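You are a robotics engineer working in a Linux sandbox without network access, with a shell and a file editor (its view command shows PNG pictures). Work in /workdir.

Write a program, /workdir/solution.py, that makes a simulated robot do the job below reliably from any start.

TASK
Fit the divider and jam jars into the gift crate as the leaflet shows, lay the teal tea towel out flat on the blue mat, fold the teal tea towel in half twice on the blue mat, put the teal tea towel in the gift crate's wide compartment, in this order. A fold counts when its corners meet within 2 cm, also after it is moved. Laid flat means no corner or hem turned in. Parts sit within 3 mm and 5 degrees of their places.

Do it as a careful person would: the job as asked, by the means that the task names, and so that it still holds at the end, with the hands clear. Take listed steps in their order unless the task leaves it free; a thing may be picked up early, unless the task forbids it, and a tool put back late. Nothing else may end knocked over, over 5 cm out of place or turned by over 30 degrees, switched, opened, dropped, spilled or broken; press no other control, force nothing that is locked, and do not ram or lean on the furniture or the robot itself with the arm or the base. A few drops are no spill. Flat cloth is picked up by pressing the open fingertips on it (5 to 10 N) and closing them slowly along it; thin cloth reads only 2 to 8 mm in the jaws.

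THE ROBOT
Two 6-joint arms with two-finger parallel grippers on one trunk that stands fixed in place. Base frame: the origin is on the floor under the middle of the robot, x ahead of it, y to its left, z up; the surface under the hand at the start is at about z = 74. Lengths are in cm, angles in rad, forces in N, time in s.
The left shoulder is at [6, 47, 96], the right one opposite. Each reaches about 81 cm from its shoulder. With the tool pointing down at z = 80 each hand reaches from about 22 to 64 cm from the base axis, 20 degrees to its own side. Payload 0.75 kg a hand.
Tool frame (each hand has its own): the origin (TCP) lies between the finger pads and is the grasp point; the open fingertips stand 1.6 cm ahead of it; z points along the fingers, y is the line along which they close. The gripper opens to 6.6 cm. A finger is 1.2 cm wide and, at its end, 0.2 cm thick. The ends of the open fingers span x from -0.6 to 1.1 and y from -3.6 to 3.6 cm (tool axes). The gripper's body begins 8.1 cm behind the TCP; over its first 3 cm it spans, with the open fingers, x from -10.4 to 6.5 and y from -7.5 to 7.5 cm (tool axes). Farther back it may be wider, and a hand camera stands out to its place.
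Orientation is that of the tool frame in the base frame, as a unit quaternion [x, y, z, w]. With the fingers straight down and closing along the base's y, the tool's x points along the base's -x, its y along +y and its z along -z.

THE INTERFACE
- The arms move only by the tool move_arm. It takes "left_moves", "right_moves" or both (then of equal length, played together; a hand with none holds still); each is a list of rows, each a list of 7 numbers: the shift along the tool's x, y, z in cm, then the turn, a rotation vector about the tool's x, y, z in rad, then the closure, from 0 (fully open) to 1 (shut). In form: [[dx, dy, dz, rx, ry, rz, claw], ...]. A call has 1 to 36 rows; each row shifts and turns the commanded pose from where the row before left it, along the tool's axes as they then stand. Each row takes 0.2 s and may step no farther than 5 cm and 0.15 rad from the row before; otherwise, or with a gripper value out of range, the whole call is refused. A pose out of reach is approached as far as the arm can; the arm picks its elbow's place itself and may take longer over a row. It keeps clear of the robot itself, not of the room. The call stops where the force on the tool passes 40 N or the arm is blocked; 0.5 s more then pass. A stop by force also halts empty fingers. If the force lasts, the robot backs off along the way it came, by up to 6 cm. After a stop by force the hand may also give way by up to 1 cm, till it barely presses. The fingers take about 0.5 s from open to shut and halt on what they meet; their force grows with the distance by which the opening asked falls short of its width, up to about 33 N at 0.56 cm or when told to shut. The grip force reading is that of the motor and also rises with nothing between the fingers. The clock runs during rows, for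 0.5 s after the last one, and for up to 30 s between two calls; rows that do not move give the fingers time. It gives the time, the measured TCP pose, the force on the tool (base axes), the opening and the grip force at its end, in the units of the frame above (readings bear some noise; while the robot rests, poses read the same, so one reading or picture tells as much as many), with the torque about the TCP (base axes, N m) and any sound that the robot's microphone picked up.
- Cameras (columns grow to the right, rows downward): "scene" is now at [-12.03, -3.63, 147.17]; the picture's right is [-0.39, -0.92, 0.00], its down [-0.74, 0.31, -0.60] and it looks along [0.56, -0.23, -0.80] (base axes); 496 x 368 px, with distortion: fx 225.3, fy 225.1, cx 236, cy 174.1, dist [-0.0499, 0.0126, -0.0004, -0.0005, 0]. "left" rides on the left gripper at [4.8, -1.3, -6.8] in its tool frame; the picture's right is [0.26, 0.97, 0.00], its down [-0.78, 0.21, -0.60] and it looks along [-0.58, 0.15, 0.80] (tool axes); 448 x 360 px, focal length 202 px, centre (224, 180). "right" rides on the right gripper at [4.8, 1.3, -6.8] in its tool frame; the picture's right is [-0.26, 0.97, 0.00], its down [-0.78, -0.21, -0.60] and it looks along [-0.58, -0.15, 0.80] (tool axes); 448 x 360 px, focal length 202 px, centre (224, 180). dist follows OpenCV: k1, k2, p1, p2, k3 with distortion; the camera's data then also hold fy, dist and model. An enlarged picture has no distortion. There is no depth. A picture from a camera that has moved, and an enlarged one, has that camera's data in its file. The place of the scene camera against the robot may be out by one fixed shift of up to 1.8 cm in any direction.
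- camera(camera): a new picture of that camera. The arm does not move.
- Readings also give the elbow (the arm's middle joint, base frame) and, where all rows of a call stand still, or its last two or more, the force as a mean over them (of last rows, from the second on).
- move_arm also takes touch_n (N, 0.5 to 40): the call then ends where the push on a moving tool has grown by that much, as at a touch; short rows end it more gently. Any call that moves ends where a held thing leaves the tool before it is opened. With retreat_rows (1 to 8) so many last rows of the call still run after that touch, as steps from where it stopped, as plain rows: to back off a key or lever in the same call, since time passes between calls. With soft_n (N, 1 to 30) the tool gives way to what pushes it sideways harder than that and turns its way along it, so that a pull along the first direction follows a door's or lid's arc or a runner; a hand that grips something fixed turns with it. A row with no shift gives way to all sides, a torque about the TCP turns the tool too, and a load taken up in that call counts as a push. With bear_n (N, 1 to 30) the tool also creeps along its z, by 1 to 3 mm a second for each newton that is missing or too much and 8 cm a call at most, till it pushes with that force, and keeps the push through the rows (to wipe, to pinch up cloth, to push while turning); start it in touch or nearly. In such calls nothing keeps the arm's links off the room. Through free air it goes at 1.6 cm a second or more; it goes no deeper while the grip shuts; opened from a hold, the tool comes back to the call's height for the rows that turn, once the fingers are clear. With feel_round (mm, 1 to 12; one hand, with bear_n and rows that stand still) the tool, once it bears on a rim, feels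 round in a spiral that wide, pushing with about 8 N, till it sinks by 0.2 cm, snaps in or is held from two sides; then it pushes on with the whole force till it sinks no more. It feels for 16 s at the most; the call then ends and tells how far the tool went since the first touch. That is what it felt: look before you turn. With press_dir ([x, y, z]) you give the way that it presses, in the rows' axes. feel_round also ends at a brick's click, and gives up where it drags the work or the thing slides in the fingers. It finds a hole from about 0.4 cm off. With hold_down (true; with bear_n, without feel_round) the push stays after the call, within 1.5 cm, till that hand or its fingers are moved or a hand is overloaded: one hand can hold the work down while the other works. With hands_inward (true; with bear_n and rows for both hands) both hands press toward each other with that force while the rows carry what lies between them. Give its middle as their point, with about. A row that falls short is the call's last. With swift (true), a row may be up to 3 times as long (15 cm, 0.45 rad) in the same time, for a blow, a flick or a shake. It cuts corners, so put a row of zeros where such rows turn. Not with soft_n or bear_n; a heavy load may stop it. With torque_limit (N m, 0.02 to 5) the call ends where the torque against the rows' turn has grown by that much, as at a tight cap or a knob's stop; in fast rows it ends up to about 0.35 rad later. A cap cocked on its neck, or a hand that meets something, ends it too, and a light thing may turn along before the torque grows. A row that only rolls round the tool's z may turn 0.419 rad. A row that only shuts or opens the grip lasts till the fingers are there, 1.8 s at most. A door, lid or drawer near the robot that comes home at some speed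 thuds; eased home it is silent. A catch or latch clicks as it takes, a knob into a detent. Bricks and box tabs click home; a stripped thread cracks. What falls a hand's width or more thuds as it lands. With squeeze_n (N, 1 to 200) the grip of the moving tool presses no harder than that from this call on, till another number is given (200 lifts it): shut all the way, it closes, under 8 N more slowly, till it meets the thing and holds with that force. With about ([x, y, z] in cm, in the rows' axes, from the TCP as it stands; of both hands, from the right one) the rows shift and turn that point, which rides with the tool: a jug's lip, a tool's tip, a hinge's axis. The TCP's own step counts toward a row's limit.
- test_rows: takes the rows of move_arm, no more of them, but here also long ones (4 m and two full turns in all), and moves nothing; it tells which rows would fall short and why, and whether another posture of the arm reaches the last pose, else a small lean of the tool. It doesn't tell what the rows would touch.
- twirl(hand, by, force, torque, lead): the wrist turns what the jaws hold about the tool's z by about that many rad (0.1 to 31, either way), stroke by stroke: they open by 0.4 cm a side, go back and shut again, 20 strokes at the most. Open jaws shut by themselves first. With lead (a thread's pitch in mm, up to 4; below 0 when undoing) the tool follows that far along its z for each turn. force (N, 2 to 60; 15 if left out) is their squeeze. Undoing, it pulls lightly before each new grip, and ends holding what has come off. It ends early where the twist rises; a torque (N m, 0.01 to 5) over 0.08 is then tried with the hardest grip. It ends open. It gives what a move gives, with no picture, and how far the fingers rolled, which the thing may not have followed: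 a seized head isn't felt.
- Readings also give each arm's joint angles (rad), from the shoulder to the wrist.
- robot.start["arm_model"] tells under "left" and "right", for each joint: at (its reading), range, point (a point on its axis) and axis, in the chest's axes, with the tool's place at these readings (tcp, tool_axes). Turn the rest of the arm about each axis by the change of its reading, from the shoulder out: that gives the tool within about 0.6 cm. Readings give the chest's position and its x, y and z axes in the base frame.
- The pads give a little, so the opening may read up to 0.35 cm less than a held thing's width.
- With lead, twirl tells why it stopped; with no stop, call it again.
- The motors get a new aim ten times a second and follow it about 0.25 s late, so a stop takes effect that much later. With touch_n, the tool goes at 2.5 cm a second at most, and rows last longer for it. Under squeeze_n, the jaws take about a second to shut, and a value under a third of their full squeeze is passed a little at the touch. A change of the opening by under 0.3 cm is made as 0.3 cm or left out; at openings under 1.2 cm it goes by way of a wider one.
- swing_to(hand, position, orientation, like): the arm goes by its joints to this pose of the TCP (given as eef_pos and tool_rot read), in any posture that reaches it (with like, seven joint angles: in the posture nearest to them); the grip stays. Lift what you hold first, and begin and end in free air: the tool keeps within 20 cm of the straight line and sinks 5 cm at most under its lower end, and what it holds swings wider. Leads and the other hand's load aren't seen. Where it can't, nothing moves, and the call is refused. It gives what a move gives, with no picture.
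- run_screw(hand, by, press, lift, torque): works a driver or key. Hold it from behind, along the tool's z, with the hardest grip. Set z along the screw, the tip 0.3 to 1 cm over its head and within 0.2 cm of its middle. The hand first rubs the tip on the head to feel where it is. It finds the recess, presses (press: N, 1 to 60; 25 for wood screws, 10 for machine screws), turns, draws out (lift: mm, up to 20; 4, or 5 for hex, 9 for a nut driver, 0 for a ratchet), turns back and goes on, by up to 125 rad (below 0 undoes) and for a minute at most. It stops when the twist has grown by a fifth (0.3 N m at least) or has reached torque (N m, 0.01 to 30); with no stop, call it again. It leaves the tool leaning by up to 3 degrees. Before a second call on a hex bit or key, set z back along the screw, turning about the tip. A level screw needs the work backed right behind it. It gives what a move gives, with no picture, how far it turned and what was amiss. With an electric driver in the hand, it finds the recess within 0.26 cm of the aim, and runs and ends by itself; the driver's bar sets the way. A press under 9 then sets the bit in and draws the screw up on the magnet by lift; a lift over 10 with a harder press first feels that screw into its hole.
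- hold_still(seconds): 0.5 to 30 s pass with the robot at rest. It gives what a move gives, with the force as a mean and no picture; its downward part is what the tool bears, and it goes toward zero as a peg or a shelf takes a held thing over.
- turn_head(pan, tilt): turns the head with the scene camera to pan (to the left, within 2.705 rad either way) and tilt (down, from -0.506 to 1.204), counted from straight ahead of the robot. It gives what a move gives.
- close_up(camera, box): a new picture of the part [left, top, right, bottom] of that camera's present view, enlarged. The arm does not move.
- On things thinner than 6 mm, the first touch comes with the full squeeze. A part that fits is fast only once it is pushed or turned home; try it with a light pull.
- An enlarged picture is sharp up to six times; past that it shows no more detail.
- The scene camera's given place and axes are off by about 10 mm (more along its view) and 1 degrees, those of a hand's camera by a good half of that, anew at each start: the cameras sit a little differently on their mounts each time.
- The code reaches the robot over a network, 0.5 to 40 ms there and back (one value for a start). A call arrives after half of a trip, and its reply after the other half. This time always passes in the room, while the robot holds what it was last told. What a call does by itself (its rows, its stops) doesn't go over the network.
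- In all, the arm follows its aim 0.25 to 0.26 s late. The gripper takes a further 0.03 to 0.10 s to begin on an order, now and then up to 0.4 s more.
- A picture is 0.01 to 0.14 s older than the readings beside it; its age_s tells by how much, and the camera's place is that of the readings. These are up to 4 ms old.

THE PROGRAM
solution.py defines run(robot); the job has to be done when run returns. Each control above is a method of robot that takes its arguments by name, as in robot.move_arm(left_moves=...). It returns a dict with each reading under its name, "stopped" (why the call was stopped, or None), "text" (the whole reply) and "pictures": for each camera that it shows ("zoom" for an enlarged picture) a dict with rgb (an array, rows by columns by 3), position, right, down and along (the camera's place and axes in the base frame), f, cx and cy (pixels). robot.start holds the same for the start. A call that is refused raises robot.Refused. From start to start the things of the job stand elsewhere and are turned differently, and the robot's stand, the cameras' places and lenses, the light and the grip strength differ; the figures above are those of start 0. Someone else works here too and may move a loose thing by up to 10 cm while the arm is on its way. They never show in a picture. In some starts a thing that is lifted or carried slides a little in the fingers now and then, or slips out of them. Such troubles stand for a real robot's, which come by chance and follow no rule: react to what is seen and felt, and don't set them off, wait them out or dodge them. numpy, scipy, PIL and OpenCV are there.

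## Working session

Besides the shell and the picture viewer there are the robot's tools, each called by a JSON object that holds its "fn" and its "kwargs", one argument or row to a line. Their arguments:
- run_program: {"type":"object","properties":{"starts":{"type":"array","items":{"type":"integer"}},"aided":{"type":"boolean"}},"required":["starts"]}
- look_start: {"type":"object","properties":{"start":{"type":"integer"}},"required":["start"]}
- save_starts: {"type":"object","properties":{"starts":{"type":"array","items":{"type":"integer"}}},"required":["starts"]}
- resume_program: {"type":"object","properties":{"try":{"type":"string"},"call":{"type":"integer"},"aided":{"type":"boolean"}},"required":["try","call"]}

Start 0 reads:
time_s: 0.0
left_eef_pos: [28.95, -0.85, 98.54]
left_tool_rot: [0.001, 1.0, 0.007, -0.004]
left_ft_force: [-0.1, 0.2, 0.2]
left_torque: [0.01, -0.01, 0.0]
left_width: 6.59
left_finger_force: 0.1
left_joint angles: [1.124, 0.682, 0.0, 0.789, 0.0, 1.686, 1.121]
left_elbow: [16.17, 25.81, 115.51]
right_eef_pos: [36.36, -41.29, 111.1]
right_tool_rot: [-0.001, 1.0, -0.001, -0.006]
right_ft_force: [-0.2, 0.3, 0.2]
right_torque: [0.02, 0.06, 0.04]
right_width: 6.59
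right_finger_force: 0.1
right_joint angles: [0.185, -0.148, 0.0, 1.567, 0.0, 1.735, 0.183]
right_elbow: [7.5, -46.69, 126.51]
chest position: [0.01, 0.02, 96.0]
chest axes: [[1.0, 0.0, 0.0], [0.0, 1.0, 0.0], [0.0, 0.0, 1.0]]
head pan, tilt: [-0.396, 0.925]
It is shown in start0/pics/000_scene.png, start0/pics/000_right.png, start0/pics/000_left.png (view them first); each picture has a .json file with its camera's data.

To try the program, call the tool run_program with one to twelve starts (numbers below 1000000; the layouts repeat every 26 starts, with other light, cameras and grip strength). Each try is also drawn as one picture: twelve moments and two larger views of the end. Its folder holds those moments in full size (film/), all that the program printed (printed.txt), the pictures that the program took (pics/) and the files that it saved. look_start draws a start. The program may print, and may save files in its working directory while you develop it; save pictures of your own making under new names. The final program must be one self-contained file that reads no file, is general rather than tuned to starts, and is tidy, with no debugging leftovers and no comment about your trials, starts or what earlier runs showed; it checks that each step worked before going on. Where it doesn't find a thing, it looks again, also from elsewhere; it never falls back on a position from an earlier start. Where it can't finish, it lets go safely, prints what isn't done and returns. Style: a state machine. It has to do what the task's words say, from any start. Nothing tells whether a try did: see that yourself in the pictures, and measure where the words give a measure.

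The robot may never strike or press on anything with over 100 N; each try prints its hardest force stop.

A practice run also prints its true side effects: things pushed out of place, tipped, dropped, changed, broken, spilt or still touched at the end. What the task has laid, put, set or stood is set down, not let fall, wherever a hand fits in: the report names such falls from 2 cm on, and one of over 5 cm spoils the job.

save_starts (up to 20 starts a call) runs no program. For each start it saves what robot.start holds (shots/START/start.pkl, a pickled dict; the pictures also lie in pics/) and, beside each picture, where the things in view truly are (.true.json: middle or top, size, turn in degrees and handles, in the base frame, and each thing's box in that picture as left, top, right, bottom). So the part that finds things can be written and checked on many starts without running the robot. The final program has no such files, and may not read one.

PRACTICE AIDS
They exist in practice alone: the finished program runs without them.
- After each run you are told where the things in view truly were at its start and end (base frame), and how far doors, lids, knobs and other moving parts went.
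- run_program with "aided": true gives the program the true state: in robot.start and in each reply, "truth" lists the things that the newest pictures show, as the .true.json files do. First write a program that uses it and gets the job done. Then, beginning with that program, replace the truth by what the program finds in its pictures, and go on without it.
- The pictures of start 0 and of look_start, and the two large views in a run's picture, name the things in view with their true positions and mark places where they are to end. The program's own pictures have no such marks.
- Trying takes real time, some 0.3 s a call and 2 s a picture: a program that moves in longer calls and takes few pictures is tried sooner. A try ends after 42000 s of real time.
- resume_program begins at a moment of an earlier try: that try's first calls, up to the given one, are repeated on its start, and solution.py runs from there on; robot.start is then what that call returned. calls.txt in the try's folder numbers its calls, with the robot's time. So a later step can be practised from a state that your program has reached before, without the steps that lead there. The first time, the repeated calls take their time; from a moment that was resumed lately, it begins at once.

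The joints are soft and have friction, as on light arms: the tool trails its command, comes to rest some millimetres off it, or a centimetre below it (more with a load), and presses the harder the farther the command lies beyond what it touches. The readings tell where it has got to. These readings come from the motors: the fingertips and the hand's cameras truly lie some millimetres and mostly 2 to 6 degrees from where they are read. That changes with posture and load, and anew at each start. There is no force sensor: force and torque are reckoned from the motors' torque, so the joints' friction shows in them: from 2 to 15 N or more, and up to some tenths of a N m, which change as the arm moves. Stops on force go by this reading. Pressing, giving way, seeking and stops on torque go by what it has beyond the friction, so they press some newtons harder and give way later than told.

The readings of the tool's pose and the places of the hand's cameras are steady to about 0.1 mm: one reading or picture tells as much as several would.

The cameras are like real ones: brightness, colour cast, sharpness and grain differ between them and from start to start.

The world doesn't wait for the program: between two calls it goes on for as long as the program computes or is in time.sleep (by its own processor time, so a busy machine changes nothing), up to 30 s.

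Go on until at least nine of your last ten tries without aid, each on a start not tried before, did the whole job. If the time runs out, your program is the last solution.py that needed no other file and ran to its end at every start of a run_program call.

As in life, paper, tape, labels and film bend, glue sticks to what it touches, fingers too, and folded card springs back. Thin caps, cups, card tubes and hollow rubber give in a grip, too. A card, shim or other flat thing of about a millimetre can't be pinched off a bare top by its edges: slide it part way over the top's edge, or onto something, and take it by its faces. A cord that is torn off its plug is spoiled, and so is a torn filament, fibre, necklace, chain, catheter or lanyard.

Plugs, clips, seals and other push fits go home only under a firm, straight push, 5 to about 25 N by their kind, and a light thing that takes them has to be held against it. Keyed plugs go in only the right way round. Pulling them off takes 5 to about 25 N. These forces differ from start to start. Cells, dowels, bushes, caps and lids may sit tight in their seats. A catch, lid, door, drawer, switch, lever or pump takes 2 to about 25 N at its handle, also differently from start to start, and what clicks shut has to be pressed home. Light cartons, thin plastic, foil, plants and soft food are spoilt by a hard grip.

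```bash
cd /workdir; ls -laR . | head -50; cat start0/pics/*.json; nproc; free -g; python3 -V
```

```text
.:
total 16
drwxr-xr-x  4 agent agent 4096 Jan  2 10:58 .
drwxr-xr-x 22 root  root  4096 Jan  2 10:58 ..
drwxr-xr-x  2 agent agent 4096 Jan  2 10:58 pics
drwxr-xr-x  3 agent agent 4096 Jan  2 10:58 start0

./pics:
total 8
drwxr-xr-x 2 agent agent 4096 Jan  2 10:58 .
drwxr-xr-x 4 agent agent 4096 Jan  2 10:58 ..

./start0:
total 12
drwxr-xr-x 3 agent agent 4096 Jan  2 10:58 .
drwxr-xr-x 4 agent agent 4096 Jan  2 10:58 ..
drwxr-xr-x 2 agent agent 4096 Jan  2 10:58 pics

./start0/pics:
total 776
drwxr-xr-x 2 agent agent   4096 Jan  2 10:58 .
drwxr-xr-x 3 agent agent   4096 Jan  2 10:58 ..
-rw-r--r-- 1 agent agent    193 Jan  1  1970 000_left.json
-rw-r--r-- 1 agent agent 246277 Jan  1  1970 000_left.png
-rw-r--r-- 1 agent agent    199 Jan  1  1970 000_right.json
-rw-r--r-- 1 agent agent 254248 Jan  1  1970 000_right.png
-rw-r--r-- 1 agent agent    276 Jan  1  1970 000_scene.json
-rw-r--r-- 1 agent agent 262157 Jan  1  1970 000_scene.png
{"position": [24.23, -2.14, 105.4], "right": [-0.2548, 0.9669, 0.0157], "down": [0.7803, 0.196, 0.5938], "along": [0.571, 0.1636, -0.8045], "f": 202.1, "cx": 224.0, "cy": 180.0, "age_s": 0.054}{"position": [31.66, -39.95, 117.84], "right": [0.2543, 0.9671, -0.0054], "down": [0.7839, -0.2029, 0.5868], "along": [0.5664, -0.1534, -0.8098], "f": 202.1, "cx": 224.0, "cy": 180.0, "age_s": 0.024}{"position": [-12.03, -3.63, 147.17], "right": [-0.3856, -0.9227, 0.0], "down": [-0.7371, 0.3081, -0.6015], "along": [0.555, -0.232, -0.7988], "f": 225.3, "cx": 236.0, "cy": 174.1, "fy": 225.1, "dist": [-0.0499, 0.0126, -0.0004, -0.0005, 0], "model": "radial", "age_s": 0.049}2
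               total        used        free      shared  buff/cache   available
Mem:               3           0           3           0           0           3
Swap:              0           0           0
Python 3.13.15
```

View /workdir/start0/pics/000_scene.png

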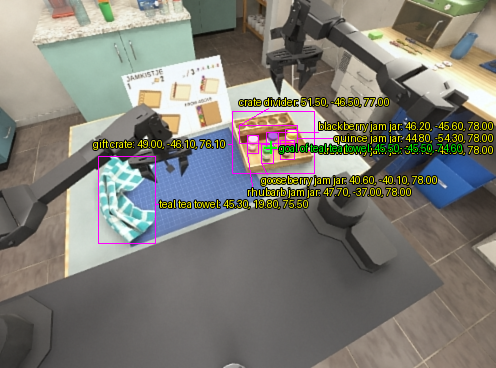

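View /workdir/start0/pics/000_right.png

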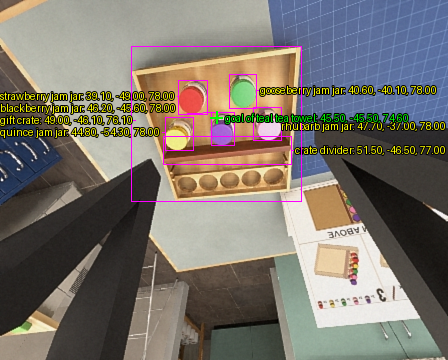

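View /workdir/start0/pics/000_left.png

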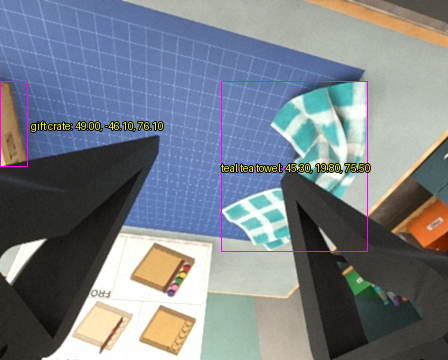

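{"fn": "save_starts", "kwargs": {
  "starts": [0,1,2,3,4,5,6,7,8,9,10,11,12]
}}

```text
shots/0: start.pkl, pics/000_scene.true.json, pics/000_right.true.json, pics/000_left.true.json
shots/1: start.pkl, pics/000_scene.true.json, pics/000_right.true.json, pics/000_left.true.json
shots/2: start.pkl, pics/000_scene.true.json, pics/000_right.true.json, pics/000_left.true.json
shots/3: start.pkl, pics/000_scene.true.json, pics/000_right.true.json, pics/000_left.true.json
shots/4: start.pkl, pics/000_scene.true.json, pics/000_right.true.json, pics/000_left.true.json
shots/5: start.pkl, pics/000_scene.true.json, pics/000_right.true.json, pics/000_left.true.json
shots/6: start.pkl, pics/000_scene.true.json, pics/000_right.true.json, pics/000_left.true.json
shots/7: start.pkl, pics/000_scene.true.json, pics/000_right.true.json, pics/000_left.true.json
shots/8: start.pkl, pics/000_scene.true.json, pics/000_right.true.json, pics/000_left.true.json
shots/9: start.pkl, pics/000_scene.true.json, pics/000_right.true.json, pics/000_left.true.json
shots/10: start.pkl, pics/000_scene.true.json, pics/000_right.true.json, pics/000_left.true.json
shots/11: start.pkl, pics/000_scene.true.json, pics/000_right.true.json, pics/000_left.true.json
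shots/12: start.pkl, pics/000_scene.true.json, pics/000_right.true.json, pics/000_left.true.json
```

{"fn": "look_start", "kwargs": {
  "start": 1
}}

```text
time_s: 0.0
left_eef_pos: [28.89, -1.95, 98.48]
left_tool_rot: [0.001, 1.0, 0.008, -0.003]
left_ft_force: [-0.9, -0.5, 0.7]
left_torque: [-0.01, 0.03, -0.03]
left_width: 6.6
left_finger_force: 0.2
left_joint angles: [1.133, 0.745, 0.0, 0.677, 0.0, 1.737, 1.131]
left_elbow: [16.5, 24.59, 114.01]
right_eef_pos: [39.69, -40.86, 109.3]
right_tool_rot: [-0.001, 1.0, -0.002, -0.004]
right_ft_force: [0.1, 0.1, -0.6]
right_torque: [0.01, -0.01, 0.0]
right_width: 6.6
right_finger_force: 0.0
right_joint angles: [0.182, -0.045, 0.0, 1.513, -0.002, 1.682, 0.18]
right_elbow: [10.5, -46.2, 126.2]
chest position: [0.0, 0.01, 96.0]
chest axes: [[1.0, 0.0, 0.0], [0.0, 1.0, 0.0], [0.0, 0.0, 1.0]]
head pan, tilt: [-0.162, 1.058]
pictures: runs/002_start1/pics/000_scene.png, runs/002_start1/pics/000_right.png, runs/002_start1/pics/000_left.png
```

```bash
cd /workdir; ls -R shots/0 runs; cat shots/0/pics/000_scene.true.json; echo; python3 -c "
import pickle
s=pickle.load(open('shots/0/start.pkl','rb'))
for k,v in s.items():
    if k=='pictures':
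        for c,p in v.items(): print(c,{a:(b if a!='rgb' else b.shape) for a,b in p.items()})
    else: print(k,repr(v))
"; pip list 2>/dev/null
```

```text
runs:
002_start1

runs/002_start1:
pics

runs/002_start1/pics:
000_left.json
000_left.png
000_right.json
000_right.png
000_scene.json
000_scene.png

shots/0:
pics
start.pkl

shots/0/pics:
000_left.json
000_left.png
000_left.true.json
000_right.json
000_right.png
000_right.true.json
000_scene.json
000_scene.png
000_scene.true.json
{"time_s": 0.0, "things": [{"name": "crate divider", "centre": [51.5, -46.5, 77.0], "size": [1.2, 26.8, 4.8], "yaw": 170.0, "tilt": 0, "foot_top_z": [74.6, 79.4], "box": [239, 125, 297, 143]}, {"name": "strawberry jam jar", "centre": [39.1, -49.0, 78.0], "size": [4.6, 4.6, 6.8], "yaw": 170.0, "tilt": 0, "foot_top_z": [74.6, 81.4], "box": [280, 140, 294, 159]}, {"name": "quince jam jar", "centre": [44.8, -54.3, 78.0], "size": [4.6, 4.6, 6.8], "yaw": 170.0, "tilt": 0, "foot_top_z": [74.6, 81.4], "box": [285, 129, 297, 145]}, {"name": "gooseberry jam jar", "centre": [40.6, -40.1, 78.0], "size": [4.6, 4.6, 6.8], "yaw": 170.0, "tilt": 0, "foot_top_z": [74.6, 81.4], "box": [261, 144, 273, 163]}, {"name": "rhubarb jam jar", "centre": [47.7, -37.0, 78.0], "size": [4.6, 4.6, 6.8], "yaw": 170.0, "tilt": 0, "foot_top_z": [74.6, 81.4], "box": [247, 135, 258, 153]}, {"name": "blackberry jam jar", "centre": [46.2, -45.6, 78.0], "size": [4.6, 4.6, 6.8], "yaw": 170.0, "tilt": 0, "foot_top_z": [74.6, 81.4], "box": [266, 132, 278, 149]}, {"name": "teal tea towel", "centre": [45.3, 19.8, 75.5], "corners": [[25.1, 19.1, 75.4], [27.9, 12.3, 75.8], [56.1, 5.2, 74.1], [67.8, 21.8, 74.1]], "top_z": 79.4, "own_corners": [[56.1, 5.2, 74.1], [66.2, 19.0, 74.1], [25.9, 18.1, 74.1], [34.6, 8.8, 74.1]], "lies_open": 0.37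, "box": [98, 156, 155, 243]}, {"name": "blue mat", "top": [45.0, -7.0, 74.0], "size": [52.0, 42.0], "yaw": -90.0}, {"name": "gift crate's wide compartment", "top": [45.5, -45.5, 74.6], "size": [21.0, 27.0], "yaw": 170.0}, {"name": "gift crate", "centre": [49.0, -46.1, 76.1], "size": [29.5, 28.4, 4.2], "yaw": 170.0, "tilt": 0, "foot_top_z": [74.0, 78.2], "box": [232, 111, 314, 173]}]}
stopped None
text 'time_s: 0.0\nleft_eef_pos: [28.95, -0.85, 98.54]\nleft_tool_rot: [0.001, 1.0, 0.007, -0.004]\nleft_ft_force: [-0.1, 0.2, 0.2]\nleft_torque: [0.01, -0.01, 0.0]\nleft_width: 6.59\nleft_finger_force: 0.1\nleft_joint angles: [1.124, 0.682, 0.0, 0.789, 0.0, 1.686, 1.121]\nleft_elbow: [16.17, 25.81, 115.51]\nright_eef_pos: [36.36, -41.29, 111.1]\nright_tool_rot: [-0.001, 1.0, -0.001, -0.006]\nright_ft_force: [-0.2, 0.3, 0.2]\nright_torque: [0.02, 0.06, 0.04]\nright_width: 6.59\nright_finger_force: 0.1\nright_joint angles: [0.185, -0.148, 0.0, 1.567, 0.0, 1.735, 0.183]\nright_elbow: [7.5, -46.69, 126.51]\nchest position: [0.01, 0.02, 96.0]\nchest axes: [[1.0, 0.0, 0.0], [0.0, 1.0, 0.0], [0.0, 0.0, 1.0]]\nhead pan, tilt: [-0.396, 0.925]'
time_s 0.0
left_eef_pos [28.95, -0.85, 98.54]
left_tool_rot [0.001, 1.0, 0.007, -0.004]
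left_ft_force [-0.1, 0.2, 0.2]
left_torque [0.01, -0.01, 0.0]
left_width 6.59
left_finger_force 0.1
left_joint angles [1.124, 0.682, 0.0, 0.789, 0.0, 1.686, 1.121]
left_elbow [16.17, 25.81, 115.51]
right_eef_pos [36.36, -41.29, 111.1]
right_tool_rot [-0.001, 1.0, -0.001, -0.006]
right_ft_force [-0.2, 0.3, 0.2]
right_torque [0.02, 0.06, 0.04]
right_width 6.59
right_finger_force 0.1
right_joint angles [0.185, -0.148, 0.0, 1.567, 0.0, 1.735, 0.183]
right_elbow [7.5, -46.69, 126.51]
chest position [0.01, 0.02, 96.0]
chest axes [[1.0, 0.0, 0.0], [0.0, 1.0, 0.0], [0.0, 0.0, 1.0]]
head pan, tilt [-0.396, 0.925]
scene {'position': array([-12.03,  -3.63, 147.17]), 'right': array([-0.3856, -0.9227,  0.    ]), 'down': array([-0.7371,  0.3081, -0.6015]), 'along': array([ 0.555 , -0.232 , -0.7988]), 'f': 225.3, 'cx': 236.0, 'cy': 174.1, 'fy': 225.1, 'dist': array([-0.0499,  0.0126, -0.0004, -0.0005,  0.    ]), 'model': 'radial', 'age_s': 0.049, 'rgb': (368, 496, 3)}
right {'position': array([ 31.66, -39.95, 117.84]), 'right': array([ 0.2543,  0.9671, -0.0054]), 'down': array([ 0.7839, -0.2029,  0.5868]), 'along': array([ 0.5664, -0.1534, -0.8098]), 'f': 202.1, 'cx': 224.0, 'cy': 180.0, 'age_s': 0.024, 'rgb': (360, 448, 3)}
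left {'position': array([ 24.23,  -2.14, 105.4 ]), 'right': array([-0.2548,  0.9669,  0.0157]), 'down': array([0.7803, 0.196 , 0.5938]), 'along': array([ 0.571 ,  0.1636, -0.8045]), 'f': 202.1, 'cx': 224.0, 'cy': 180.0, 'age_s': 0.054, 'rgb': (360, 448, 3)}
arm_model {'left': {'at': [1.12347, 0.6819, 0.00017, 0.78906, 0.00017, 1.68616, 1.12102], 'range': [[-3.05433, 3.05433], [-1.81514, 1.22173], [0.0, 0.0], [0.03491, 3.10669], [-3.05433, 3.05433], [-1.8326, 2.19911], [-3.05433, 3.05433]], 'point': [[6.0, 47.0, -4.8], [6.0, 47.0, 0.0], [6.0, 47.0, 0.0], [16.18, 25.78, 19.54], [24.79, 7.84, 21.53], [29.09, -1.13, 22.52], [29.02, -0.98, 12.05]], 'axis': [[0.0, 0.0, -1.0], [0.9016, 0.4326, 0.0], [0.0, 0.0, 0.0], [0.9016, 0.4326, 0.0], [-0.4305, 0.8971, -0.0996], [0.9016, 0.4326, -0.0002], [0.0069, -0.014, 0.9999]], 'slides': [False, False, False, False, False, False, False], 'tcp': [28.96, -0.85, 2.55], 'tool_axes': [[-1.0, 0.0016, 0.0062], [0.0017, 0.9999, 0.014], [-0.0061, 0.014, -0.9999]]}, 'right': {'at': [0.18588, -0.14765, 0.0, 1.56731, 0.00017, 1.73503, 0.18378], 'range': [[-3.05433, 3.05433], [-1.81514, 1.22173], [0.0, 0.0], [0.03491, 3.10669], [-3.05433, 3.05433], [-1.8326, 2.19911], [-3.05433, 3.05433]], 'point': [[6.0, -47.0, -4.81], [6.0, -47.0, 0.0], [6.0, -47.0, 0.0], [7.45, -46.73, 30.55], [26.88, -43.07, 33.56], [36.6, -41.25, 35.06], [36.46, -41.27, 24.59]], 'axis': [[0.0, 0.0, 1.0], [-0.1848, 0.9828, 0.0], [0.0, 0.0, 0.0], [-0.1848, 0.9828, 0.0], [0.9716, 0.1827, 0.1505], [-0.1848, 0.9828, 0.0001], [-0.013, -0.0023, -0.9999]], 'slides': [False, False, False, False, False, False, False], 'tcp': [36.35, -41.29, 15.09], 'tool_axes': [[-0.9999, -0.0012, 0.0122], [-0.0012, 1.0, -0.0023], [-0.0122, -0.0023, -0.9999]]}}
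```

View /workdir/runs/002_start1/pics/000_scene.png

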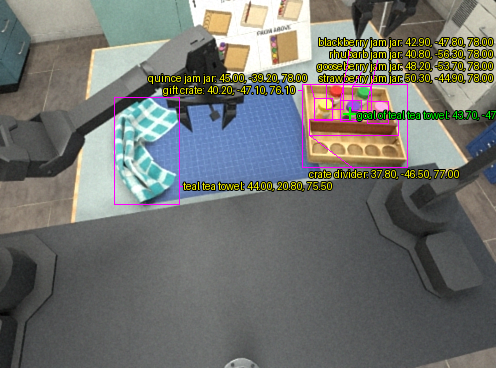

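{"fn": "save_starts", "kwargs": {
  "starts": [13,14,15,16,17,18,19,20,21,22,23,24,25]
}}

```text
shots/13: start.pkl, pics/000_scene.true.json, pics/000_right.true.json, pics/000_left.true.json
shots/14: start.pkl, pics/000_scene.true.json, pics/000_right.true.json, pics/000_left.true.json
shots/15: start.pkl, pics/000_scene.true.json, pics/000_right.true.json, pics/000_left.true.json
shots/16: start.pkl, pics/000_scene.true.json, pics/000_right.true.json, pics/000_left.true.json
shots/17: start.pkl, pics/000_scene.true.json, pics/000_right.true.json, pics/000_left.true.json
shots/18: start.pkl, pics/000_scene.true.json, pics/000_right.true.json, pics/000_left.true.json
shots/19: start.pkl, pics/000_scene.true.json, pics/000_right.true.json, pics/000_left.true.json
shots/20: start.pkl, pics/000_scene.true.json, pics/000_right.true.json, pics/000_left.true.json
shots/21: start.pkl, pics/000_scene.true.json, pics/000_right.true.json, pics/000_left.true.json
shots/22: start.pkl, pics/000_scene.true.json, pics/000_right.true.json, pics/000_left.true.json
shots/23: start.pkl, pics/000_scene.true.json, pics/000_right.true.json, pics/000_left.true.json
shots/24: start.pkl, pics/000_scene.true.json, pics/000_right.true.json, pics/000_left.true.json
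shots/25: start.pkl, pics/000_scene.true.json, pics/000_right.true.json, pics/000_left.true.json
```

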